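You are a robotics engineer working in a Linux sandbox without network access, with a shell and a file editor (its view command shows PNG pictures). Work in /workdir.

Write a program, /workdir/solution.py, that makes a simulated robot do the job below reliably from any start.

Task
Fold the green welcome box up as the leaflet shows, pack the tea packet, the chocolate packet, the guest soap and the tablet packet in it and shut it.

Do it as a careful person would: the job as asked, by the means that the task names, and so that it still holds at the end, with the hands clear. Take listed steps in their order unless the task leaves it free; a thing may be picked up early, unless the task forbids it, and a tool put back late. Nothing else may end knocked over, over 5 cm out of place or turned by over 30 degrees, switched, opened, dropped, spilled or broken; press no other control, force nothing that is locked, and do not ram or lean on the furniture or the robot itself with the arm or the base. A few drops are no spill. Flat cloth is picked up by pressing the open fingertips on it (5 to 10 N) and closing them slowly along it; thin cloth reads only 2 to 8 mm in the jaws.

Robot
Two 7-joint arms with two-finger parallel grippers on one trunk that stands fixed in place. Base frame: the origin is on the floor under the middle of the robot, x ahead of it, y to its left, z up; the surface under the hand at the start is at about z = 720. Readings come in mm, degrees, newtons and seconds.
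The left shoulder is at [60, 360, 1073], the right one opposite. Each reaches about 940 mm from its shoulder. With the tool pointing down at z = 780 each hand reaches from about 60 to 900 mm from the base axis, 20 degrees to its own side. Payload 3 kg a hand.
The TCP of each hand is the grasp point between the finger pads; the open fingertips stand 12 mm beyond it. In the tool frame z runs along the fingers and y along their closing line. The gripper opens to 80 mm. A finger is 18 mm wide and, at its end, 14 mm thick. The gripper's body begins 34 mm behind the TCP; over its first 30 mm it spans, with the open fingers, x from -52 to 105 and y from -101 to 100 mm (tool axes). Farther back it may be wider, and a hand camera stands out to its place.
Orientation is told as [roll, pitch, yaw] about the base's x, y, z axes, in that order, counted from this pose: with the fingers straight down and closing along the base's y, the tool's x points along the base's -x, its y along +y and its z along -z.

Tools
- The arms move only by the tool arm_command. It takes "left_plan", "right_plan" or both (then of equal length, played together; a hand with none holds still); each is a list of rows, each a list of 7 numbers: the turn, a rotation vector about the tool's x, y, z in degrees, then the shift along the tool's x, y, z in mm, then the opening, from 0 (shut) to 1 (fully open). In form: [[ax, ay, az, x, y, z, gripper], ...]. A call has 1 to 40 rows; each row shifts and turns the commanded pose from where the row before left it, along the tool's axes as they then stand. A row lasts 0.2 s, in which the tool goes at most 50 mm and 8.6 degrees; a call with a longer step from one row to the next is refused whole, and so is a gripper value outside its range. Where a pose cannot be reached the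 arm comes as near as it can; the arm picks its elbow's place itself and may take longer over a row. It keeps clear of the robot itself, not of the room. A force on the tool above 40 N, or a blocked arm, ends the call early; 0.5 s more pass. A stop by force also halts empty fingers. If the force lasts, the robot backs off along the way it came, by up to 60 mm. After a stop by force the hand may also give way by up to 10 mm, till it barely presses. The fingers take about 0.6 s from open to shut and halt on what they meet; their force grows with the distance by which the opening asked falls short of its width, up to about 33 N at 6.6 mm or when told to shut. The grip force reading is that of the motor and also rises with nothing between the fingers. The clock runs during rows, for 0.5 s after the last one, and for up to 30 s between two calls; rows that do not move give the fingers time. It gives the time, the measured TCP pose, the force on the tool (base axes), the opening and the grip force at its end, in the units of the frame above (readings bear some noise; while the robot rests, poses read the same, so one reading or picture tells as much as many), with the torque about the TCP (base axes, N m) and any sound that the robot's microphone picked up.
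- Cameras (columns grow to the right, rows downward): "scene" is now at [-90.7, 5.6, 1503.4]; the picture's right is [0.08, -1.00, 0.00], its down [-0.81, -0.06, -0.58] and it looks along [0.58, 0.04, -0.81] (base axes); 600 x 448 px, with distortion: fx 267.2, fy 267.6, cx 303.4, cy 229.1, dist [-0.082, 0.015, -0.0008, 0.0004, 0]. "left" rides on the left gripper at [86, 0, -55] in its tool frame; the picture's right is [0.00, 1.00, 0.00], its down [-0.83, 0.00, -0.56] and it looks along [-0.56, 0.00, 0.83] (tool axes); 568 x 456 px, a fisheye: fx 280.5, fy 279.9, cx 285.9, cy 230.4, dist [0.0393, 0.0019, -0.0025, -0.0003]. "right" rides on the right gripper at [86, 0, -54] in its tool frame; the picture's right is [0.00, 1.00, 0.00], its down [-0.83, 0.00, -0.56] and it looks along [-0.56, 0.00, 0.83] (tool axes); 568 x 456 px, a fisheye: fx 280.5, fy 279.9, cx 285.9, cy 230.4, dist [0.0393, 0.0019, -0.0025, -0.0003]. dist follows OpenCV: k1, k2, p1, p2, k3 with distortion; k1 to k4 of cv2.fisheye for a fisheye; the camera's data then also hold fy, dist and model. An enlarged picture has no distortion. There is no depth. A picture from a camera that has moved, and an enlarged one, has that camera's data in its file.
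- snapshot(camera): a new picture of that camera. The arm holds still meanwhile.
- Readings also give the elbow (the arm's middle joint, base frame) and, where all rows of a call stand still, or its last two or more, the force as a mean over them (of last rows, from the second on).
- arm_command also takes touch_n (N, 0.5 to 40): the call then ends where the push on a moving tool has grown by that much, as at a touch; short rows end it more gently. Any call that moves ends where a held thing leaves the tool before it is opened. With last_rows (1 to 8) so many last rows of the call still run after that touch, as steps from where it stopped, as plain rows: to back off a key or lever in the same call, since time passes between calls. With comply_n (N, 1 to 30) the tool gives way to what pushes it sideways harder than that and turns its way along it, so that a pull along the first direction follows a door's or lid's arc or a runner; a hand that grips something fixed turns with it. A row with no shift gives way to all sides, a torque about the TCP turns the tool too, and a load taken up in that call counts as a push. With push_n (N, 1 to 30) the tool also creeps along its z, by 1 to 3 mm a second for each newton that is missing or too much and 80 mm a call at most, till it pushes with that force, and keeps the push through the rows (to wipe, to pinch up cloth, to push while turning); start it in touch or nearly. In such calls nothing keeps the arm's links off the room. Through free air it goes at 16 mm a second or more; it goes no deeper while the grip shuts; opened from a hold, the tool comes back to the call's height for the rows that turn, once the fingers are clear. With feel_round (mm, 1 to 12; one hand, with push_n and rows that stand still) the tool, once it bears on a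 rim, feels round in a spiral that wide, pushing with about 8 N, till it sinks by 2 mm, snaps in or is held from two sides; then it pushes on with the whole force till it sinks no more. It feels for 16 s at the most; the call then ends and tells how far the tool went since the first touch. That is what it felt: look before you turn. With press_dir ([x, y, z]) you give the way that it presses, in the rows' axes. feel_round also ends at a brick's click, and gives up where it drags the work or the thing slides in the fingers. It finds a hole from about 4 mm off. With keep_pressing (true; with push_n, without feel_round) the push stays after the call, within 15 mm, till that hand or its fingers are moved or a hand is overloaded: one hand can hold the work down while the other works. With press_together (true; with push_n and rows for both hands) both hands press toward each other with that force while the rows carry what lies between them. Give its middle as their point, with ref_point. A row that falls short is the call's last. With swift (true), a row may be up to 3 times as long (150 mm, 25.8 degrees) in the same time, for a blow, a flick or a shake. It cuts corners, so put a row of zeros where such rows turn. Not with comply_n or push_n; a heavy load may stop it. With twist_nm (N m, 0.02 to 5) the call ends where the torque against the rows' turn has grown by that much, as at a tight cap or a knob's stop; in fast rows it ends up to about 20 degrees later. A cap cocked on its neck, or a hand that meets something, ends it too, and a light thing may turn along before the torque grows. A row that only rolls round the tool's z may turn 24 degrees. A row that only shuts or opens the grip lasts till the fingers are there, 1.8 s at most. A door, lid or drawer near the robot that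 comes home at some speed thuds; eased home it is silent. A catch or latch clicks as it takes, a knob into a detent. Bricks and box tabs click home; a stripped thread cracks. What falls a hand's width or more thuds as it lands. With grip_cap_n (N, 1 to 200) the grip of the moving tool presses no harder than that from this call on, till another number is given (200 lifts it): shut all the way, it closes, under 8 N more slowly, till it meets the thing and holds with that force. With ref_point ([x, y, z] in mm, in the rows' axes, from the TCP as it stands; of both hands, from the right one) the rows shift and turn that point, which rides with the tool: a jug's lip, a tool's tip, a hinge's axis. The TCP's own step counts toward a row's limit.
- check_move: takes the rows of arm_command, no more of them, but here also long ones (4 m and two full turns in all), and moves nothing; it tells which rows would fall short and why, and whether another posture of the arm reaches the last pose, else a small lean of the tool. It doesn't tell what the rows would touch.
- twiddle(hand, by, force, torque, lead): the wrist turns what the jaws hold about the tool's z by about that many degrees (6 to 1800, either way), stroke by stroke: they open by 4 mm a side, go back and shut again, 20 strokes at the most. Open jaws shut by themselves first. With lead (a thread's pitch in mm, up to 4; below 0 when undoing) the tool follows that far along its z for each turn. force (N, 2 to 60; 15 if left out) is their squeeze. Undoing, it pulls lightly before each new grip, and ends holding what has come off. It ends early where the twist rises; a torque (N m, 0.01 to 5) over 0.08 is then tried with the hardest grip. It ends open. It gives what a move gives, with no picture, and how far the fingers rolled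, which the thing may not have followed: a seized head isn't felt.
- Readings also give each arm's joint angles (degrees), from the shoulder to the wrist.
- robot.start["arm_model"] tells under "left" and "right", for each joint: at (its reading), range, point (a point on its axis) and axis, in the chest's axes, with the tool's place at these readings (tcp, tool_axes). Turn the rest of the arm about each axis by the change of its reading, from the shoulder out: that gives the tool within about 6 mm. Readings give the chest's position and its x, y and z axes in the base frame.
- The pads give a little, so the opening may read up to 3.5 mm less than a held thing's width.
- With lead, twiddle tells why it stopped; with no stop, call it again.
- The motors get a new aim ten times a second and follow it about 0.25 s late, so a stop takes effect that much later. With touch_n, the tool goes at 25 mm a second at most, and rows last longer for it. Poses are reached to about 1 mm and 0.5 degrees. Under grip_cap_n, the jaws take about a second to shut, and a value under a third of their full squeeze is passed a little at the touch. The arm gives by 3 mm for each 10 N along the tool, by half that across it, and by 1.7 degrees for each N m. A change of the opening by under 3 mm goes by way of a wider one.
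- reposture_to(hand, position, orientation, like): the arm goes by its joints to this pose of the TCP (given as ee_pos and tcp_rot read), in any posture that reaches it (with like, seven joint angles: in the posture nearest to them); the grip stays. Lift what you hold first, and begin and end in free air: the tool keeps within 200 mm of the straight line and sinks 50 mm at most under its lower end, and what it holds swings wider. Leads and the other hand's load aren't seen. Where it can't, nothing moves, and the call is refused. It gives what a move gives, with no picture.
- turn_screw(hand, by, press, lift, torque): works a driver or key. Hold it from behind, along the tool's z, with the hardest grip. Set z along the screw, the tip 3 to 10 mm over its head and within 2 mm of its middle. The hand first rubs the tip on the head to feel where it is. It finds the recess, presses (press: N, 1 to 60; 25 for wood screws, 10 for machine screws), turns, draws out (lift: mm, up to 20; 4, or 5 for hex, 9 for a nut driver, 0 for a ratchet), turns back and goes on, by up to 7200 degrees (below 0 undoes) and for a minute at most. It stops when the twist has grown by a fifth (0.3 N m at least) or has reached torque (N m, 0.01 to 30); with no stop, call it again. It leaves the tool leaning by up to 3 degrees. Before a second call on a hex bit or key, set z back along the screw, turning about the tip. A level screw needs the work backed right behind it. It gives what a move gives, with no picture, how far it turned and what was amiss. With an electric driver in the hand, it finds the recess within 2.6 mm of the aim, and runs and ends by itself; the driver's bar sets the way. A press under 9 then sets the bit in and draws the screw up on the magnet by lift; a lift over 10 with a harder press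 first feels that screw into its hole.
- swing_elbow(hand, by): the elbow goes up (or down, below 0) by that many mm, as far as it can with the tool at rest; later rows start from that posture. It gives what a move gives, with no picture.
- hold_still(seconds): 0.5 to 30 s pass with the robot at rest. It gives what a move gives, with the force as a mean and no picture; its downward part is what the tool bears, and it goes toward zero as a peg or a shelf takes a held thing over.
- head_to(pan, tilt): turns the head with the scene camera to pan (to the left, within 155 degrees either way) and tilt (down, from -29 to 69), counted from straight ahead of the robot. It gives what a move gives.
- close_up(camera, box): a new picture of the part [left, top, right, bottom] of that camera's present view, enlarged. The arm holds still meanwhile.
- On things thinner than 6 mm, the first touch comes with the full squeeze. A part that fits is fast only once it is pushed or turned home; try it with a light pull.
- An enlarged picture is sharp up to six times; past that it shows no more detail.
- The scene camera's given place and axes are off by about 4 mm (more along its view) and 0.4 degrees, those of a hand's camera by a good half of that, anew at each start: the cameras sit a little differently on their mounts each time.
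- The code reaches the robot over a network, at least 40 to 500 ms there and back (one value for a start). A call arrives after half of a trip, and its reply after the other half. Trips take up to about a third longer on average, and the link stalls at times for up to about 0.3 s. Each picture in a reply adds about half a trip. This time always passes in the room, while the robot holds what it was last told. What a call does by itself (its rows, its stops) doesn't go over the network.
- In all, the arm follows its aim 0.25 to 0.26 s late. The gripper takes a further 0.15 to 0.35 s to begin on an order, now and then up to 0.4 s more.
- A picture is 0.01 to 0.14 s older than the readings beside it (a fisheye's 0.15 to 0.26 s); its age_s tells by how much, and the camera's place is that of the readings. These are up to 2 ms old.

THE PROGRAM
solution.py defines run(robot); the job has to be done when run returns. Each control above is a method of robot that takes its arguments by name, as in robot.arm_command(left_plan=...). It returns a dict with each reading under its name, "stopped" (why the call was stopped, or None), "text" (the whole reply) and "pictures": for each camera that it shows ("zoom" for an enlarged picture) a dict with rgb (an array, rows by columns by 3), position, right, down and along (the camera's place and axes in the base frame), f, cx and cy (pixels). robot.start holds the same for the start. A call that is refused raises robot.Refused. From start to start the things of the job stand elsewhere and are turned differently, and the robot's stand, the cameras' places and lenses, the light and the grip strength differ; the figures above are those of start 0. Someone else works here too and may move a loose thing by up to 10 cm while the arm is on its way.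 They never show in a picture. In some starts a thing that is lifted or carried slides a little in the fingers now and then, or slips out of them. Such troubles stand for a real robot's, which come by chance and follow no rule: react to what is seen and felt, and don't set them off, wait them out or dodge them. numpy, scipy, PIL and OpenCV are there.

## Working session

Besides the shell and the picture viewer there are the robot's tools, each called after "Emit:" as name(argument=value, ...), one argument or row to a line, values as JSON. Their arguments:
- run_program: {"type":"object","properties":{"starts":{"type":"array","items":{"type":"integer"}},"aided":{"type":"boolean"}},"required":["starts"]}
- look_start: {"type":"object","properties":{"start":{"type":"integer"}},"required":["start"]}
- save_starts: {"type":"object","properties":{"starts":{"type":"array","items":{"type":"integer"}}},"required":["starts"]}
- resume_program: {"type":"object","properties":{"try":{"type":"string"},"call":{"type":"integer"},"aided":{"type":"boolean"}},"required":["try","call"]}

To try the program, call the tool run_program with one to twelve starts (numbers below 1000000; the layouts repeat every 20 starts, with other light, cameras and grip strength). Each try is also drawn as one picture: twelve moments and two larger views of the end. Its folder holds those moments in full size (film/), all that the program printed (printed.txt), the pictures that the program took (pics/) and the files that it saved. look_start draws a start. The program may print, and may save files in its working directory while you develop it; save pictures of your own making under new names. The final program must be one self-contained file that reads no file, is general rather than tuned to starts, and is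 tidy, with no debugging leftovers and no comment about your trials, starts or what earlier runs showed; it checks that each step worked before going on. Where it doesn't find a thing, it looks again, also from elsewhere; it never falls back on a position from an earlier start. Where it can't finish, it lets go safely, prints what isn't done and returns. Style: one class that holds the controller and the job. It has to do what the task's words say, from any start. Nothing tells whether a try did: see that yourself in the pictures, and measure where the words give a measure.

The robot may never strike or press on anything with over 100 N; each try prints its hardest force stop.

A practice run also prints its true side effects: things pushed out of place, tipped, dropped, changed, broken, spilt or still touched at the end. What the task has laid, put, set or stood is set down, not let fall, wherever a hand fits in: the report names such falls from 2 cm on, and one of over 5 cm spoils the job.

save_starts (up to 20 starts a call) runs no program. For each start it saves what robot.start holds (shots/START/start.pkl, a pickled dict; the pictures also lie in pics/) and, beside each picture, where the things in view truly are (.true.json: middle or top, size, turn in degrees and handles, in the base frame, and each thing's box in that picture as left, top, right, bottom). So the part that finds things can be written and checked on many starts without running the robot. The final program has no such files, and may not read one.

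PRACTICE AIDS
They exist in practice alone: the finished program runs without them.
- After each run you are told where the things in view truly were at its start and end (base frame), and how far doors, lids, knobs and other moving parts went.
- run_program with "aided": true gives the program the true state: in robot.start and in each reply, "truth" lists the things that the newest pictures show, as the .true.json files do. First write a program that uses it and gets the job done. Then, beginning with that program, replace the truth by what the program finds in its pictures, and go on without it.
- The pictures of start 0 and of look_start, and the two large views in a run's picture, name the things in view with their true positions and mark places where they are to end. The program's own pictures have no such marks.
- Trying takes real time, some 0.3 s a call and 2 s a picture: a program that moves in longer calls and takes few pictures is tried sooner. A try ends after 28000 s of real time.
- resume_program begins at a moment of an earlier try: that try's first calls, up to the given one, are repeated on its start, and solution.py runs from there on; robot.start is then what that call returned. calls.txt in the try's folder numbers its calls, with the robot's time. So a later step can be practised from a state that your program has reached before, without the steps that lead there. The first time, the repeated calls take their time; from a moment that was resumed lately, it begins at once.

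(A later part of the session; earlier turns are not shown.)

```bash
cd /workdir/dev; ls src; cat src/g_walls.py
```

```text
a_head.py
b_pictures.py
c_motion.py
d_sight.py
e_room.py
f_packets.py
g_walls.py
h_lid.py
i_job.py

    # ---- Folding the walls

    def hold_down(self, side, spot, turn, posture):
        """Sets the open fingertips down on a flat panel, ready to press."""
        self.reach(side, self.pose(side, vec(*spot, 25), turn, 80, (9, 0, 12)), posture)
        self.sync(side)
        self.move(side, [self.pose(side, vec(*spot, 7), turn, 80, (9, 0, 12)), STAY], step=10)
        self.shift(side, -12 * UP, step=1, touch_n=2)

    def hold_side_panel(self, side):
        self.hold_down(side, (0, 190), lean(0, 25, -90), "side hold")

    def touch_table(self, side, pose, part):
        """Comes down from a pose just over the table until this part of the hand touches it."""
        self.settle(side, pose, step=10)
        self.sync(side)
        if not self.shift(side, -9 * UP, step=0.8, touch_n=1.5) or self.part_at(side, part)[2] > 2:
            raise RuntimeError("the fingertip did not reach the table beside the edge")

    def lift_front(self):
        """Drags the front edge up by friction, twice, so that the crease stays a little bent."""
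        part, inward = (0, 14, 12), self.toward(LEFT, (1, 0, 0))

        def drag(first, last, newtons):
            self.push(LEFT, [STAY] * 5, newtons, inward)
            start = self.aim[LEFT][0]
            self.push(LEFT, [(start + 58.5 * ((cos(first) - cos(angle)) * inward + (sin(angle) - sin(first)) * UP),
                              None, None) for angle in steps(first, last, 3)], newtons, inward)
            return start

        self.hold_down(RIGHT, (30, 0), lean(23, 0, 180), "bottom hold")
        self.reach(LEFT, self.pose(LEFT, vec(-120, 26, 25), lean(0, 0, -90), 0, part), "front edge")
        self.touch_table(LEFT, self.pose(LEFT, vec(-119, 26, 4), lean(0, 0, -90), 0, part), part)
        self.press(RIGHT, 26, -5)
        self.shift(LEFT, 2 * inward + 0.3 * UP, step=1)
        start = drag(0, 24, 10)
        for offsets in (((-7, 12),), ((-4, 1.5), (-1, 1.5))):
            self.move(LEFT, [(start + u * inward + z * UP, None, None) for u, z in offsets] + [STAY], step=8)
            self.sync(LEFT)
        drag(7, 45, 8)
        self.move(LEFT, [(start - 11 * inward + 22 * UP, None, None), (start - 11 * inward + 70 * UP, None, None)],
                  step=15)
        self.withdraw(RIGHT, distance=30)

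    def fold_front(self):
        """Pushes the front wall well past upright, for it springs back."""
        def behind(angle, clearance=0):
            tilt = np.interp(angle, (15, 60, 120, 170), (0, 25, 25, 10))
            radius, overlap_z = (45, 0) if angle > 90 - tilt else (58.5, 13.5)
            u = -56.5 - radius * cos(angle) - 1.5 * sin(angle) + overlap_z * sin(tilt) - clearance
            z = 1.5 + radius * sin(angle) - 1.5 * cos(angle) - overlap_z * cos(tilt)
            return self.pose(LEFT, vec(u, -40, max(z, 3)), lean(-tilt), 0, (-9, 0, 12))

        angle = self.bends["front"]
        self.hold_side_panel(RIGHT)
        self.reach(LEFT, behind(angle + 15, 25), "front push")
        self.settle(LEFT, behind(angle - 2, 5), step=10)
        self.press(RIGHT, 24, -2)
        self.move(LEFT, [behind(angle) for angle in steps(angle - 2, 137, 6)], step=8)
        self.wait(4)
        self.move(LEFT, [behind(angle) for angle in steps(137, 66, 11)] + [behind(66, 30)], step=10)
        self.withdraw(RIGHT, distance=30)

    def lift_edge(self, side, edge, inward, yaw, gap, lead, posture, hold, newtons, height, twists, tilt):
        """Drags a flat edge up with one fingertip (lead, +1 or -1), then hands it over to the other, lower one."""
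        lateral, half = lead * spin("z", yaw)[:, 1], gap / 2 + 14
        face = -9 * np.sign(inward @ spin("z", yaw)[:, 0])
        first = face, lead * half, 12
        roll = np.degrees(np.arcsin((height - 1.5 - 22 * sin(tilt)) / (2 * half)))
        pushing = self.toward(side, inward)

        def at(corner, rolled, twist, tilted=0):
            turns = Rotation.from_rotvec([twist * np.cross(lateral, inward), (1 - tilted) * np.cross(UP, inward),
                                          rolled * np.cross(lateral, UP)], degrees=True).as_matrix()
            return self.pose(side, corner, turns[0] @ turns[1] @ turns[2] @ spin("z", yaw), gap, first)

        corner = vec(*edge, 0) + half * lateral - 4 * inward
        self.reach(side, at(corner + 25 * UP, -1.5, twists[0]), posture)
        self.touch_table(side, at(corner + 4 * UP, -1.5, twists[0]), first)
        table = self.part_at(side, first)[2]
        hold()
        self.shift(side, 2 * pushing + 0.3 * UP, step=1)
        self.push(side, [STAY] * 5, newtons, pushing)
        self.push(side, [at(vec(*self.part_at(side, first)[:2], table), -1.5, twists[0]), STAY], newtons, pushing)
        corner = self.part_at(side, first)
        self.push(side, [at(corner + share * height * (UP + share * inward / 12), share * (roll + 1.5) - 1.5, twists[0],
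                            share * tilt) for share in steps(0, 1, 0.25)], newtons, pushing, step=3)
        corner = self.part_at(side, first)
        self.push(side, [at(corner, roll, twists[1] + 2.5, tilt),
                         at(corner - 2 * half * sin(2.5) * inward, roll, twists[1], tilt)], newtons, pushing, turn=2)

    def fold_back(self):
        """Raises the back wall with the lid, by the edge of the flap, and bends it well past upright.

        The finger leans under the edge and lets it slide down, or friction would buckle the lid's crease."""
        lid = self.bends["lid"] if self.bends["lid"] > 9 else 0

        def far_edge(angle):
            strain = min(angle / 14, 1)
            return chain((59, 109.5, 52.4), (angle, lid + (12 + 0.6 * lid) * strain, 3.5 * strain))

        def behind(angle, clearance=0):
            u, z, slope = far_edge(angle)
            tilt = np.interp(angle, (5, 14, 25, 45, 80), (15, 22, 28, 28, 0))
            along = vec(cos(max(slope, 90 - tilt)), 0, sin(max(slope, 90 - tilt)))
            beyond = min(np.interp(angle, (5, 22, 35, 60), (27, 14, 14, 20)), z - 3)
            edge = vec(56.5 + u + clearance + np.interp(angle, (35, 60), (error, 0)),
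                       np.interp(angle, (45, 80), (30, 50)), z)
            hand = spin("z", np.interp(angle, (5, 20), (2, 5))) @ lean(tilt, np.interp(angle, (14, 45), (18, 8)))
            return self.pose(LEFT, edge - beyond * along, hand, 60, (9 + beyond / 15, 44, 12))

        def swing(first, last, size):
            return [behind(angle) for angle in steps(first, last, size)]

        self.hold_side_panel(RIGHT)
        first = error = 0
        if lid:
            self.reach(LEFT, behind(0, 16), "flap edge")
            self.settle(LEFT, behind(0, 8))
            self.press(RIGHT, 27, 2)
        else:
            self.lift_edge(LEFT, (277.4, -8), vec(-1, 0, 0), 0, 60, -1, "flap edge",
                           lambda: self.press(RIGHT, 27, 2), 2.8, 35, (3.5, -2), 15)
            first, error = 5, (self.measured(LEFT)[0] - behind(5)[0]) @ self.toward(LEFT, (1, 0, -0.27))
        self.move(LEFT, swing(first, 14, 0.7) + swing(14, 35, 1.5), step=15)
        self.move(LEFT, swing(35, 140, 4), step=15)
        self.wait(5)
        self.move(LEFT, swing(140, 58, 6), step=30)
        self.shift(LEFT, 50 * UP)
        self.withdraw(RIGHT, distance=30)

    def is_raised(self, side):
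        return self.bends["outer", side] > 15 and side not in self.locked

    def front_pose(self, side, radius, gap, angle=90):
        """The leaning hand astride the front wall, with the fingertips this far from its crease.

        Its camera points inward where a raised side wall leaves no room outside."""
        point = vec(-56.5 - radius * cos(angle), 62, 1.5 + radius * sin(angle))
        return self.pose(side, point, lean(angle - 90, 30, 90 if self.is_raised(side) else -90), gap)

    def pinch_front(self, side, angle=90, y=0):
        """Takes the box by its front wall, held at this angle, and sets it square at its working place or beside it."""
        radius = 47 if self.packed else 37
        self.place[:2] -= 45 * (cos(self.bends["front"]) - cos(angle)) * self.axes()[:2, 0]
        position, axes, gap = self.front_pose(side, 100, 38, angle)
        outside = self.toward(side, (0, 50 if self.packed else 0, 0))  # round the flap
        self.reach(side, (position + outside, axes, gap), "inward pinch" if self.is_raised(side) else "pinch")
        self.move(side, [self.front_pose(side, radius + 12, 38, angle), STAY], step=15)
        self.sync(side)
        self.move(side, [self.front_pose(side, radius, 38, angle), STAY], step=15)
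        self.grip(side, 0, grip_cap_n=200)
        if not 1 < self.gap(side) < 5:
            raise RuntimeError("the front wall is not between the fingers")
        self.place = self.working_place() + (0, y, 0)
        self.settle(side, self.front_pose(side, radius, 0, angle), step=12, turn=4)

    def slide_box(self):
        self.pinch_front(LEFT)
        self.withdraw(LEFT, 38, 80)

    def fold_ears(self, side):
        """Bends the back ear and then the front ear inward, each between the open fingers."""
        def fork(*points):
            return [self.pose(side, vec(*point[:3]), lean(*point[3:]), 80, (0, 40, 12)) for point in points]

        self.hold_side_panel(-side)
        self.reach(side, *fork((76, 215, 90, 0, 35, -75)), "ears")
        self.press(-side, 24)
        for path, way_out in ((BACK_EAR, BACK_EAR[:-5:-1] + BETWEEN_EARS), (FRONT_EAR, FRONT_EAR[:-4:-1] + AFTER_EARS)):
            self.move(side, fork(*path), step=14)
            self.wait(3)
            self.move(side, fork(*way_out), step=25)
            self.sync(side)
        self.withdraw(-side, distance=30)

    def raise_side(self, side):
        """Lifts a side panel by its edge and folds its outer wall up against the ears."""
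        rests = np.array([self.bends[name, side] for name in ("outer", "top", "inner")])
        flat = chain((59.1, 6.75, 59.5), rests)[1] < 14
        rests *= not flat

        def behind(angle, clearance=0):
            strain = np.clip((angle - rests[0]) / 14, 0, 1)
            v, z, slope = chain((59.1, 6.75, 59.5), np.r_[angle, rests[1:] + strain * (7.2 + 0.4 * rests[1:])])
            tilt = np.interp(angle + rests[1], (8, 14, 25, 80), (15, 21, 28, 33))
            along = vec(0, cos(max(slope, 90 - tilt)), sin(max(slope, 90 - tilt)))
            beyond = min(np.interp(angle - rests[0], (8, 22), (20, 12)) + np.interp(angle, (55, 78), (0, 32)), z - 3)
            edge = vec(np.interp(angle, (46, 62), (38, -15)),
                       98.3 + v + clearance + np.interp(angle, (35, 60), (error, 0)), z)
            hand = spin("zxyz", np.interp(angle, (8, 20), (1.5, -1.5)), -tilt, np.interp(angle, (14, 50), (20, 0)), -90)
            return self.pose(side, edge - beyond * along, hand, 28, (-9 - beyond / 15, 28, 12))

        def swing(first, last, size):
            return [behind(angle) for angle in steps(first, last, size)]

        self.pinch_front(-side, 90 if self.locked else 70)
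        first, error = rests[0], 0
        if flat:
            self.lift_edge(side, (13, 219.2), vec(0, -1, 0), -90, 28, -1, "side edge",
                           lambda: self.press(-side, 14), 3.2, 26, (8, 1.5), 15)
            first, error = 8, (self.measured(side)[0] - behind(8)[0]) @ self.toward(side, (0, 1, -0.27))
        else:
            self.reach(side, behind(first, 25), "side edge")
            self.settle(side, behind(first, 8))
            self.press(-side, 14)
        self.move(side, swing(first, first + 10, 1) + swing(first + 10, first + 30, 2) + swing(first + 30, 84, 4),
                  step=15)
        self.move(side, swing(84, 101, 2), step=15)
        self.wait(3)
        self.move(side, swing(101, 40, 7), step=25)
        self.shift(side, self.toward(side, (0, 30, 30)))
        self.withdraw(-side, 38, 80)

    def brace(self, side):
        """Holds the front wall square, with the palm on the ears so that they keep the back wall up too."""
        def behind_lid(u, z, v=50):
            return self.pose(-side, vec(u, v, z), lean(), 0)

        self.pinch_front(side, 74)
        self.move(side, [self.front_pose(side, 37, 0, 82), STAY], step=3, turn=4)
        self.grip(side, 7)
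        self.move(side, [self.front_pose(side, 18, 7, 82)], step=1, touch_n=2)
        self.grip(side, 0, grip_cap_n=200)
        u, _, z = self.part_at(side)
        radius = np.hypot(u + 56.5, z - 1.5)
        self.reach(-side, behind_lid(60, 260, 200), "lid push")
        self.move(-side, [behind_lid(160, 260), behind_lid(160, 190)])
        self.move(-side, [behind_lid(52, 195), STAY], step=15)
        self.move(side, [self.front_pose(side, radius, 0, 93.5), STAY, STAY], step=3, turn=3)
        self.press(side, 14)
        self.move(-side, [behind_lid(100, 195)], step=8)
        self.move(-side, [behind_lid(110, 260), behind_lid(0, 260, 200)])

    def press_home(self, side):
        """Presses the doubled wall down, and rocks it if need be, until both of its tabs have clicked."""
        try:
            for rocking in (0, 2, 4):
                axes, along = self.aim[side][1], self.axes()[:, 0]
                rock = [(None, Rotation.from_rotvec(turn * rocking * along, degrees=True).as_matrix() @ axes, None)
                        for turn in (1, 1, -1, -1, 0)]
                self.push(side, [STAY] * 5 + rock, 28 + rocking / 2, -UP, turn=2)
                self.push(side, [STAY] * 3, 3, -UP)
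                if self.clicks > 1:
                    break
        finally:
            if self.clicks:
                self.locked.add(side)
                self.clicks = 0

    def roll_side(self, side):
        """Rolls the inner wall over the ears and down into the box, until its tabs click home.

        The top crease is bent first, from close by: left stiff, it would keep the tabs out of their slots."""
        def on_inner_wall(bends, radius):
            v, z, slope = chain((59.1, 6.75, radius), bends)
            return vec(-10, 98.3 + v + 1.5 * sin(slope), 1.5 + z - 1.5 * cos(slope))

        def pushing(bends, radius):
            point = on_inner_wall(bends, radius)
            if sum(bends) < 70:
                point = on_inner_wall(bends, 55) - (55 - radius) * vec(0, sin(20), cos(20))
            return self.pose(side, point, lean(0, 20), 52, (0, -40, 12))

        def hooking(bends, radius, out, clearance=0):
            point = on_inner_wall(bends, radius)
            gap = (99.8 + clearance - point[1]) / cos(out)
            return self.pose(side, point, lean(0, out), gap, (0, -gap / 2, 12))

        def squeezing(width, z, out, gap):
            return self.pose(side, vec(-10, 99.8, z), lean(0, out), gap, (0, width / 2, 12))

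        def cradling(angle, gap):
            point = vec(-10, 98.3 + 48 * cos(angle) + 1.5 * sin(angle), 1.5 + 48 * sin(angle) - 1.5 * cos(angle))
            return self.pose(side, point, lean(0, 30), gap, (0, gap / 2, 12))

        outer = self.bends["outer", side]
        if self.locked or side in self.creased and outer > 80:
            self.pinch_front(-side)
            self.press(-side, 14)
        else:
            self.brace(-side)
        angle = np.clip(outer - 20, 26, 40)
        rolled = (self.bends["top", side] + self.bends["inner", side]) * (side in self.creased)
        if rolled > 68:
            path = [cradling(bend, 80) for bend in (angle + 8, 60, 75, 90)]
            path += [cradling(90, gap) for gap in steps(80, 44, 4)] + [STAY] * 3
        else:
            stages = ((angle, 0, 0, 43), (angle + 9, 1, 1, 43), (50, 4, 4, 43), (65, 8, 8, 43), (80, 10, 10, 43),
                      (92, 12, 12, 43), (92, 30, 15, 43), (92, 45, 18, 47))
            path = [pushing((bend, max(top, min(rolled + top / 2, 58)), inner), radius)
                    for bend, top, inner, radius in stages]
            path += [hooking((90, 60, 20), 39, 20), STAY]
        self.reach(side, (path[0][0] + self.toward(side, (0, 15, 30)), *path[0][1:]), "roll")
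        self.move(side, path[:1], step=15)
        self.sync(side)
        self.move(side, path[1:], step=10)
        self.creased.add(side)
        self.bends.update({("top", side): 55, ("inner", side): 35})
        self.move(side, [hooking((90, 62, 14), 14, 20, 9), STAY, STAY], step=4)
        self.move(side, [hooking((90, 92, 14), 13, 20, 9), hooking((90, 92, 14), 13, 20, 1), STAY, STAY, STAY,
                         hooking((90, 114, 14), 12, 20), STAY, STAY], step=3, touch_n=22)
        self.move(side, [hooking((90, 98, 25), 26, 15), hooking((90, 94, 38), 42, 9), hooking((90, 90, 50), 42, 3),
                         STAY], step=4, turn=3)
        self.move(side, [squeezing(31, 22, 0, 31), STAY, squeezing(24, 22, 0, 24), STAY, squeezing(18, 23, 0, 18),
                         STAY], step=4)
        for z in (24, 26, 28, 30):
            self.move(side, [squeezing(13, z, 0, 0), STAY, STAY, squeezing(12, z + 1, 2, 0), STAY,
                             squeezing(11, z + 1, 0, 0), STAY], step=3, turn=2)
            if self.gap(side) < 11.5:
                break
        else:
            raise RuntimeError("the inner wall does not come up to the ears")
        self.sync(side)
        self.move(side, [squeezing(self.gap(side), self.part_at(side)[2], 0, 0), STAY, STAY], grip_cap_n=10)
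        self.press_home(side)
        self.withdraw(side, 48)
        self.withdraw(-side, 36, 80)
```

```bash
cd /workdir; ls runs/098_start104 runs/098_start114; cat runs/098_start104/printed.txt; cat runs/098_start114/printed.txt; wc runs/098_start104/calls.txt runs/098_start114/calls.txt; sed -n 1,20p runs/098_start114/calls.txt | cut -c1-250
```

```text
runs/098_start104:
calls.txt
film
film.png
pics
printed.txt
solution.py

runs/098_start114:
calls.txt
film
film.png
pics
printed.txt
solution.py
Trouble while trying to roll in the right wall: stopped in row 7 (right hand): the force on the tool passed its limit at 40 N (the readings are from after the stop); the commanded pose is now the measured one
Trouble while trying to roll in the right wall: stopped in row 7 (right hand): the force on the tool passed its limit at 45 N (the readings are from after the stop); the commanded pose is now the measured one
Trouble while trying to roll in the right wall: stopped in row 8 (right hand): the force on the tool passed its limit at 40 N (the readings are from after the stop); the commanded pose is now the measured one
Trouble while trying to roll in the right wall: stopped in row 7 (right hand): the force on the tool passed its limit at 46 N (the readings are from after the stop); the commanded pose is now the measured one
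Trouble while trying to roll in the right wall: stopped in row 8 (right hand): the force on the tool passed its limit at 42 N (the readings are from after the stop); the commanded pose is now the measured one
Not done: roll in the right wall, roll in the left wall, pack the tea packet, pack the chocolate packet, pack the guest soap, pack the tablet packet, fold the flap, fold the left wing, fold the right wing, lower the lid, shut the lid
Trouble while trying to make room: stopped in row 10 (right hand): the force on the tool passed its limit at 40 N (the readings are from after the stop); the commanded pose is now the measured one
Not done: roll in the right wall, roll in the left wall, pack the tea packet, pack the chocolate packet, pack the guest soap, pack the tablet packet, fold the flap, fold the left wing, fold the right wing, lower the lid, shut the lid
  441  1764 10420 runs/098_start104/calls.txt
  520  2080 12370 runs/098_start114/calls.txt
  961  3844 22790 total
1 1.7 s reposture_to
2 2.9 s arm_command
3 4.1 s reposture_to
4 5.2 s head_to
5 5.3 s snapshot
6 5.4 s close_up
7 6.4 s close_up
8 9.8 s arm_command
9 9.9 s close_up
10 15.8 s arm_command
11 15.8 s close_up
12 18.7 s reposture_to
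13 18.8 s close_up
14 21.8 s reposture_to
15 23.2 s reposture_to
16 24.6 s reposture_to
17 25.8 s reposture_to
18 25.9 s close_up
19 26.0 s close_up
20 57.7 s arm_command
```

```bash
cd /workdir/dev; cat src/i_job.py; cat src/c_motion.py; cat x3.py; cat mk2.sh mk3.sh
```

```text
    # ---- The job

    def sides_begun(self):
        """Whether a side wall is up, which hides the ears and may push the other walls outward."""
        return max(self.bends["outer", side] for side in HAND) > 25

    def working_place(self):
        if self.bends["back"] > STANDING or self.sides_begun():
            return vec(min(FOLDING_X, self.limit(205)), 0, 0)
        if self.bends["front"] > STANDING:
            return vec(max(self.flap_limit() - 12, self.table_edge + 70), 0, 0)
        return self.starting_place()

    def out_of_place(self):
        """Whether the box lies too far from where the next step can be done."""
        x, y, yaw = self.place - self.working_place()
        if self.bends["back"] > STANDING:
            return not -30 < x < 15 or abs(y) > 30 or abs(yaw) > 6
        if self.bends["front"] > STANDING:
            return not -40 < x < 12 or abs(y) > 25 or abs(yaw) > 4
        near = placed([(-128, 10), (-128, 40)], self.place)[:, 0].min()
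        return (near < self.table_edge or not 350 < self.place[0] < 480 or abs(y) > 40 or abs(yaw) > 7
                or self.leaflet_room(placed(BLANK_HULL, self.place)) < 8) and self.bends["front"] < 11

    def make_room(self):
        """Clears the folding place and brings the blank or the box onto it."""
        if not self.cleared:
            self.clear_table()
            self.cleared = True
        elif self.bends["front"] > STANDING:
            self.slide_box()
        else:
            self.slide_blank()

    def steps_left(self):
        """The steps that are not yet done, in order: name, action and the bends it should leave."""
        bends, square = self.bends, dict.fromkeys(("front", "back"), 90)
        job = [("lift the front edge", bends["front"] > 11, self.lift_front, {"front": 16}),
               ("fold the front wall", bends["front"] > STANDING, self.fold_front, {"front": 78}),
               ("fold the back wall", bends["back"] > STANDING, self.fold_back, {"back": 78, "lid": 15})]
        for side in HAND:
            ears = {(name, side): 68 for name in ("front ear", "back ear")}
            job.append((f"fold the {HAND[side]} ears", min(bends[ear] for ear in ears) > 45,
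                        partial(self.fold_ears, side), ears))
        if self.sides_begun():
            job = []
        movable = not all(done for _, done, _, _ in job)
        for side in (LEFT, RIGHT):
            job.append((f"raise the {HAND[side]} wall", bends["outer", side] > (28 if self.locked else 36),
                        partial(self.raise_side, side), {("outer", side): 48}))
        for side in (RIGHT, LEFT):
            wall = {(name, side): 90 for name in SIDE_PANELS if name != "wing"}
            job.append((f"roll in the {HAND[side]} wall", side in self.locked,
                        partial(self.roll_side, side), {**square, **wall}))
        job += [(f"pack the {name}", name in self.packed, partial(self.pack, name), {}) for name in PACKETS]
        lowered = bends["lid"] > 30
        job.append(("fold the flap", lowered or bends["flap"] > 30, self.fold_flap, {"flap": 47}))
        for side in HAND:
            job.append((f"fold the {HAND[side]} wing", lowered or bends["wing", side] > 55,
                        partial(self.fold_wing, side), {("wing", side): 72}))
        job.append(("lower the lid", lowered, self.lower_lid, {"lid": 42, ("wing", LEFT): 90, ("wing", RIGHT): 90}))
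        job.append(("shut the lid", bends["lid"] > 84 and bends["flap"] > 80, self.tuck_flap, {"lid": 90, "flap": 90}))
        if not self.cleared or movable and self.out_of_place():
            job.insert(0, ("make room", False, self.make_room, {}))
        return [(name, action, expected) for name, done, action, expected in job if not done]

    def attempt(self, name, action):
        try:
            action()
            self.park(LEFT, RIGHT)
            return True
        except (RuntimeError, self.robot.Refused) as trouble:
            print(f"Trouble while trying to {name}: {trouble}")
            self.let_go()
            return False

    def work(self):
        """Does one step after the other, looks whether it has worked, and tries it again if not."""
        if not any(self.attempt("find the blank", self.survey) for _ in range(3)):
            print("Nothing is done: the blank and the leaflet were not found.")
            return
        tries = Counter()
        while self.steps_left():
            name, action, expected = self.steps_left()[0]
            tries[name] += 1
            if tries[name] > (3 * TRIES if name == "make room" else TRIES) or self.reading["t"] > PATIENCE:
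                print("Not done:", ", ".join(step[0] for step in self.steps_left()))
                return
            self.attempt(name, action)
            self.attempt("look at the box", partial(self.look_at_box, expected))
            self.bends.update({name: 90.0 for name in CREASES if self.fixed(name)})
        print("The box is folded, packed and shut.")


def run(robot):
    BoxPacker(robot).work()


class BoxPacker:
    """The controller of both arms and the job of folding, packing and shutting the box."""

    def __init__(self, robot):
        self.robot = robot
        self.reading = robot.start
        self.arms = {side: robot.start["arm_model"][HAND[side]] for side in HAND}
        self.aim = {}
        self.pressing = set()
        self.clicks = 0
        for side in HAND:
            self.aim[side] = (*self.measured(side), min(80.0, self.gap(side)))
        self.staging = dict(REST)  # where each arm took its posture
        self.arrival_gap = dict.fromkeys(HAND, 80.0)
        self.carried = None  # the side whose hand holds a packet
        self.place = None  # the box's (x, y, yaw)
        self.bends = dict.fromkeys(CREASES, 0.0)
        self.packets = {}  # the (x, y, yaw) of each packet on the table
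        self.creased = set()  # the sides whose inner wall has been bent over
        self.locked = set()  # the sides whose inner wall is home
        self.cleared = False
        self.packed = []
        self.stacks = {side: [] for side in HAND}
        self.table_edge = None
        self.leaflet = None  # a point of its foot and the direction away from the robot
        self.head_view = None
        self.head_error = np.zeros(6)
        self.other_green = None  # a head picture and what is green in it besides the box

    # ---- Moving the arms

    def measured(self, side):
        roll, pitch, yaw = self.reading[HAND[side] + "_tcp_rot"]
        return vec(*self.reading[HAND[side] + "_ee_pos"]), spin("zyx", yaw, pitch, roll) @ FINGERS_DOWN

    def gap(self, side):
        return self.reading[HAND[side] + "_grip_width"]

    def force(self, side):
        return vec(*self.reading[HAND[side] + "_force"])

    def sync(self, side):
        """Takes the measured pose as the one from which the next move starts."""
        self.aim[side] = (*self.measured(side), self.aim[side][2])

    def move_both(self, paths, step=40, turn=8, **options):
        """Takes each hand through its list of poses; tells whether a touch or a slip ended it."""
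        tracks = {side: [self.aim[side]] for side in paths}
        for poses in zip(*paths.values()):
            legs, count = {}, 1
            for side, pose in zip(paths, poses):
                start = tracks[side][-1]
                end = [old if new is None else new for old, new in zip(start, pose)]
                twist = Rotation.from_matrix(start[1].T @ end[1]).as_rotvec()
                legs[side] = start, end, twist
                rows = max(np.linalg.norm(end[0] - start[0]) / step, np.degrees(np.linalg.norm(twist)) / turn)
                count = max(count, int(np.ceil(rows - 1e-6)))
            for side, (start, end, twist) in legs.items():
                tracks[side] += [(start[0] + t * (end[0] - start[0]),
                                  start[1] @ Rotation.from_rotvec(t * twist).as_matrix(),
                                  start[2] + t * (end[2] - start[2])) for t in steps(0, count, 1) / count]
        self.pressing -= set(paths)
        for first in range(0, len(next(iter(tracks.values()))) - 1, 40):
            plans = {}
            for side, track in tracks.items():
                part = track[first:first + 41]
                plans[HAND[side] + "_plan"] = [
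                    np.r_[Rotation.from_matrix(a[1].T @ b[1]).as_rotvec(degrees=True),
                          a[1].T @ (b[0] - a[0]), np.clip(b[2] / 80, 0, 1)].tolist()
                    for a, b in zip(part, part[1:])]
            self.reading = self.robot.arm_command(**plans, **options)
            self.clicks += self.reading["text"].count("click")
            stop = self.reading["stopped"]
            short = "out of reach" in self.reading["text"]
            for side, track in tracks.items():
                goal = self.aim[side] = track[first:first + 41][-1]
                if stop or short or "push_n" in options:
                    self.sync(side)
                if short and not stop and np.linalg.norm(self.aim[side][0] - goal[0]) > 6:
                    raise RuntimeError("the arm cannot get there")
            if stop and "touch_n" not in options and "left the tool" not in stop:
                raise RuntimeError(stop)
            if stop:
                return True
        return False

    def move(self, side, path, **options):
        return self.move_both({side: path}, **options)

    def shift(self, side, offset, **options):
        return self.move(side, [(self.aim[side][0] + offset, None, None)], **options)

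    def grip(self, side, gap, **options):
        self.move(side, [(None, None, gap)], **options)

    def settle(self, side, pose, **options):
        """Moves to a pose and takes out the error that is left."""
        self.move(side, [pose, STAY], **options)
        self.sync(side)
        self.move(side, [pose, STAY], **options)

    def wait(self, seconds):
        self.reading = self.robot.hold_still(seconds=seconds)

    def push(self, side, path, newtons, direction, **options):
        """Follows a path while pushing along a direction of the base frame."""
        along = self.aim[side][1].T @ direction
        self.move(side, path, push_n=float(newtons), press_dir=along.tolist(), **options)

    def press(self, side, newtons, forward=0, path=(STAY,) * 3, **options):
        """Presses down, and toward the lid by forward, and keeps pressing."""
        self.sync(side)
        wanted = self.axes() @ vec(forward, 0, -newtons)
        fingers = self.aim[side][1][:, 2]
        direction = wanted + (wanted @ fingers) * fingers  # the arm gives twice as much along the fingers
        direction /= np.linalg.norm(direction)
        self.push(side, path, wanted @ direction, direction, keep_pressing=True, **options)
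        self.pressing.add(side)

    def ease(self, side):
        """Takes a kept push away gently."""
        if side in self.pressing:
            self.push(side, [STAY] * 3, 3, -UP)

    def joint_pose(self, side, joints):
        """The tool's position, axes and Jacobian, and the elbow, at these joint angles (radians)."""
        model = self.arms[side]
        chest = vec(*self.reading["chest position"])
        axes, points = np.array(model["axis"]), np.array(model["point"]) + chest
        turns = Rotation.from_rotvec(axes * (joints - np.radians(model["at"]))[:, None]).as_matrix()
        turned, moved = np.eye(3), np.zeros(3)
        for i, point in enumerate(points.copy()):
            axes[i], points[i] = turned @ axes[i], turned @ point + moved
            moved = moved + turned @ (point - turns[i] @ point)
            turned = turned @ turns[i]
        tool = turned @ (model["tcp"] + chest) + moved
        jacobian = np.vstack([np.cross(axes, tool - points).T / 300, axes.T])
        return tool, turned @ np.transpose(model["tool_axes"]), jacobian, points[3]

    def joints_for(self, side, position, axes, joints, rounds=6):
        """The joint angles near the given ones that put the tool at this pose."""
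        for _ in range(rounds):
            now, now_axes, jacobian, _ = self.joint_pose(side, joints)
            error = np.r_[(position - now) / 300, Rotation.from_matrix(axes @ now_axes.T).as_rotvec()]
            if np.abs(error).max() < 1e-4:
                break
            change = jacobian.T @ np.linalg.solve(jacobian @ jacobian.T + 1e-4 * np.eye(6), error)
            joints = joints + change * min(1, 0.3 / np.abs(change).max())
            joints = np.clip(joints, *np.radians(self.arms[side]["range"]).T)
        return joints

    def reposture(self, side, position, axes, joints):
        angles = Rotation.from_matrix(axes @ FINGERS_DOWN).as_euler("xyz", degrees=True)
        self.reading = self.robot.reposture_to(hand=HAND[side], position=position.tolist(),
                                               orientation=angles.tolist(), like=np.degrees(joints).tolist())
        self.sync(side)
        if self.reading["stopped"]:
            raise RuntimeError(self.reading["stopped"])

    def park(self, *sides, rest=None):
        """Takes hands up and aside into the plain posture, out of the head camera's view of the box."""
        for side in sides:
            self.ease(side)
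            self.sync(side)
            now, goal = self.aim[side][0], REST[side] if rest is None else rest
            if np.linalg.norm(now - goal) > 10:
                if now[2] < REST[side][2] - 10:
                    self.move(side, [(vec(*now[:2], max(now[2], 880)), None, None), (self.staging[side], None, None)],
                              step=49)
                self.reposture(side, goal, FINGERS_DOWN, np.radians(POSTURES["plain"]))
                self.staging[side] = REST[side]

    def reach(self, side, pose, posture):
        """Changes the arm's posture high up and aside, then comes down to a pose from above."""
        self.park(side)
        position, axes, gap = pose
        above = vec(*position[:2], max(position[2], 880))
        aside = vec(np.clip(above[0], 420, 560), side * np.clip(side * above[1] + 50, 190, 260), REST[side][2])
        joints = self.joints_for(side, position, axes, np.radians(POSTURES[posture]), rounds=40)
        for point in np.linspace(position, above, 16):
            joints = self.joints_for(side, point, axes, joints)
        for point in np.linspace(above, aside, 30):
            staging = vec(*point[:2], aside[2])
            joints = self.joints_for(side, staging, axes, joints)
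            if self.joint_pose(side, joints)[3][1] < ELBOW_LIMIT:
                break
        self.arrival_gap[side], self.staging[side] = gap, staging
        self.reposture(side, staging, axes, joints)
        self.move(side, [(above, axes, gap), pose], step=49)

    def withdraw(self, side, gap=None, distance=70):
        """Opens the fingers to a gap, if one is given, and draws the hand back along them."""
        self.ease(side)
        if gap is not None:
            self.grip(side, gap, grip_cap_n=200)
        self.sync(side)
        self.shift(side, -distance * self.aim[side][1][:, 2], step=15)

    def let_go(self):
        """Sets down what is carried and gets both hands off whatever they touch."""
        free = set()
        for side in sorted(HAND, key=lambda side: side in self.pressing) * 3:
            try:
                self.sync(side)
                height = self.aim[side][0][2] - TABLE
                if self.carried == side and side not in free and self.gap(side) > 20:
                    self.shift(side, (14 - height) * UP, step=4, touch_n=2)
                if height < 240 and side not in free:
                    self.withdraw(side, self.arrival_gap[side])
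                free.add(side)
                self.park(side)
            except (RuntimeError, self.robot.Refused):
                self.pressing.discard(side)
        self.carried = None

    def axes(self):
        return spin("z", self.place[2])

    def on_table(self, point):
        """A point of the box frame in the base frame."""
        return vec(*self.place[:2], TABLE) + self.axes() @ point

    def toward(self, side, direction):
        """A direction of the box frame, mirrored to a side, in the base frame."""
        return self.axes() @ (direction * vec(1, side, 1))

    def pose(self, side, point, turn, gap, part=TIP):
        """The pose that puts a part of the hand (tool axes) at a point of the box frame."""
        mirror = np.diag([1.0, side, 1.0])
        axes = self.axes() @ mirror @ turn @ mirror @ FINGERS_DOWN
        return self.on_table(mirror @ point) - axes @ mirror @ part, axes, gap

    def part_at(self, side, part=TIP):
        """Where in the box frame, mirrored to the left side, a part of the hand is."""
        mirror = np.diag([1.0, side, 1.0])
        position, axes = self.measured(side)
        return mirror @ self.axes().T @ (position + axes @ mirror @ part - self.on_table(np.zeros(3)))

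    @staticmethod
    def upright(spot, height, yaw, gap):
        """The pose with the fingers straight down and their tips this high over a spot of the table."""
        return vec(spot[0], spot[1], TABLE + height + 12), spin("z", yaw) @ FINGERS_DOWN, gap
import zlib, base64
STATE = None; STOP = None; SKIP = (); PATIENCE = 1450; TRIES = 3
TN = {'front': 'front wall', 'back': 'back wall', 'lid': 'lid', 'flap': 'tuck flap', 'front ear': 'front ear', 'back ear': 'back ear', 'wing': 'lid wing', 'outer': 'outer wall', 'top': 'wall top', 'inner': 'inner wall'}
KEEP = 'place bends packets packed locked creased cleared stacks table_edge leaflet head_error'.split()
class Done(Exception): pass
class Dev(BoxPacker):
    told = {}
    def report(s):
        spy = s.robot; T = {k: t for k, t in spy.truth.items() if t['k'] >= spy.k - 1}; out = []
        for c in CREASES:
            n = TN[c] if isinstance(c, str) else HAND[c[1]] + ' ' + TN[c[0]]; t = T.get(n, {}).get('now')
            if s.fixed(c) or abs(s.bends[c]) < 8 and abs(t or 0) < 5 or abs(s.bends[c] - s.told.get(c, 0)) < 4 and abs((t or s.bends[c]) - s.bends[c]) < 6: continue
            s.told[c] = s.bends[c]; out.append('%s %.0f/%s' % (c if isinstance(c, str) else HAND[c[1]][0].upper() + c[0].replace(' ', '')[:6], s.bends[c], '?' if t is None else '%.0f' % t))
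        t = T.get('green welcome box')
        log('==   see', s.place, 'err', None if t is None else np.r_[s.place[:2] - t['centre'][:2], wrap(s.place[2] - t['yaw'] - 90)], ', '.join(out))
    def look_at_box(s, expected=None):
        super().look_at_box(expected); s.report()
    def calibrate(s):
        super().calibrate(); s.report(); log('==   head error', s.head_error)
    def survey(s):
        if STATE:
            d = pickle.loads(zlib.decompress(base64.b64decode(STATE))); s.__dict__.update(d); s.look_at_box(); return
        super().survey(); log('==   edge %.0f' % s.table_edge, 'leaflet', s.leaflet[0], '%.1f' % np.degrees(np.arcsin(s.leaflet[1][1])))
    def find_packets(s):
        super().find_packets(); T = s.robot.truth
        log('==   packets', *['%s %s%s' % (n[:3], p.round(), '' if n not in T or np.linalg.norm(p[:2] - T[n]['centre'][:2]) < 7 else 'TRUE%s' % T[n]['centre']) for n, p in s.packets.items()])
    def held_offset(s, side, name):
        r = super().held_offset(side, name); t = s.robot.truth.get(name); p, R = s.measured(side)
        log('     offset %.1f' % r, t and ('true %.1f' % ((p[:2] - t['centre'][:2]) @ R[:2, 0]), t['tilt'], t['k'] == s.robot.k)); return r
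    def let_go(s):
        log('==   TROUBLE', traceback.format_exc().strip().split('\n')[-1][:170]); super().let_go()
    def attempt(s, name, action):
        if name not in ('look at the box', 'find the blank'):
            d = {k: getattr(s, k) for k in KEEP}
            d['head_view'] = dict(s.head_view, rgb=np.zeros_like(s.head_view['rgb']))
            d['other_green'] = ({k: v for k, v in s.other_green[0].items() if k not in ('rgb', 'green', 'counts')}, s.other_green[1])
            open('state_%d.txt' % s.robot.k, 'w').write(base64.b64encode(zlib.compress(pickle.dumps(d))).decode())
            log('== STEP', name, 'call', s.robot.k, 't%.0f' % s.robot.t, 'real %.0f' % (time.time() - T0), 'clicks', s.clicks)
            if STOP and name.startswith(STOP): raise Done()
        return super().attempt(name, action)
def run(robot):
    global T0; T0 = time.time()
    b, spy = start(robot, Dev)
    try: b.work()
    except Done: pass
    except Exception: log('== CRASH', traceback.format_exc()[-700:])
    log('== END t%.0f' % spy.t, 'real %.0f' % (time.time() - T0))
def print(*a): log("== PRINT", " ".join(map(str, a))[:90]) if not str(a[0]).startswith("Trouble") else None
#!/bin/bash
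cd /workdir/dev; cat src/*.py > /tmp/core.py
if [ $# -gt 0 ]; then cat /tmp/core.py arm0.py x_base.py "$@" > ../solution.py; else cp /tmp/core.py ../solution.py; fi
python3 -m py_compile ../solution.py && python3 -m pyflakes ../solution.py 2>/dev/null | head
#!/bin/bash
# mk3.sh [stop step] [run call]
cd /workdir/dev; : > /tmp/opt.py
[ -n "$1" ] && echo "STOP = '$1'" >> /tmp/opt.py
[ -n "$2" ] && echo "STATE = '$(cat ../runs/$2/state_$3.txt)'" >> /tmp/opt.py
./mk2.sh x3.py /tmp/opt.py
```

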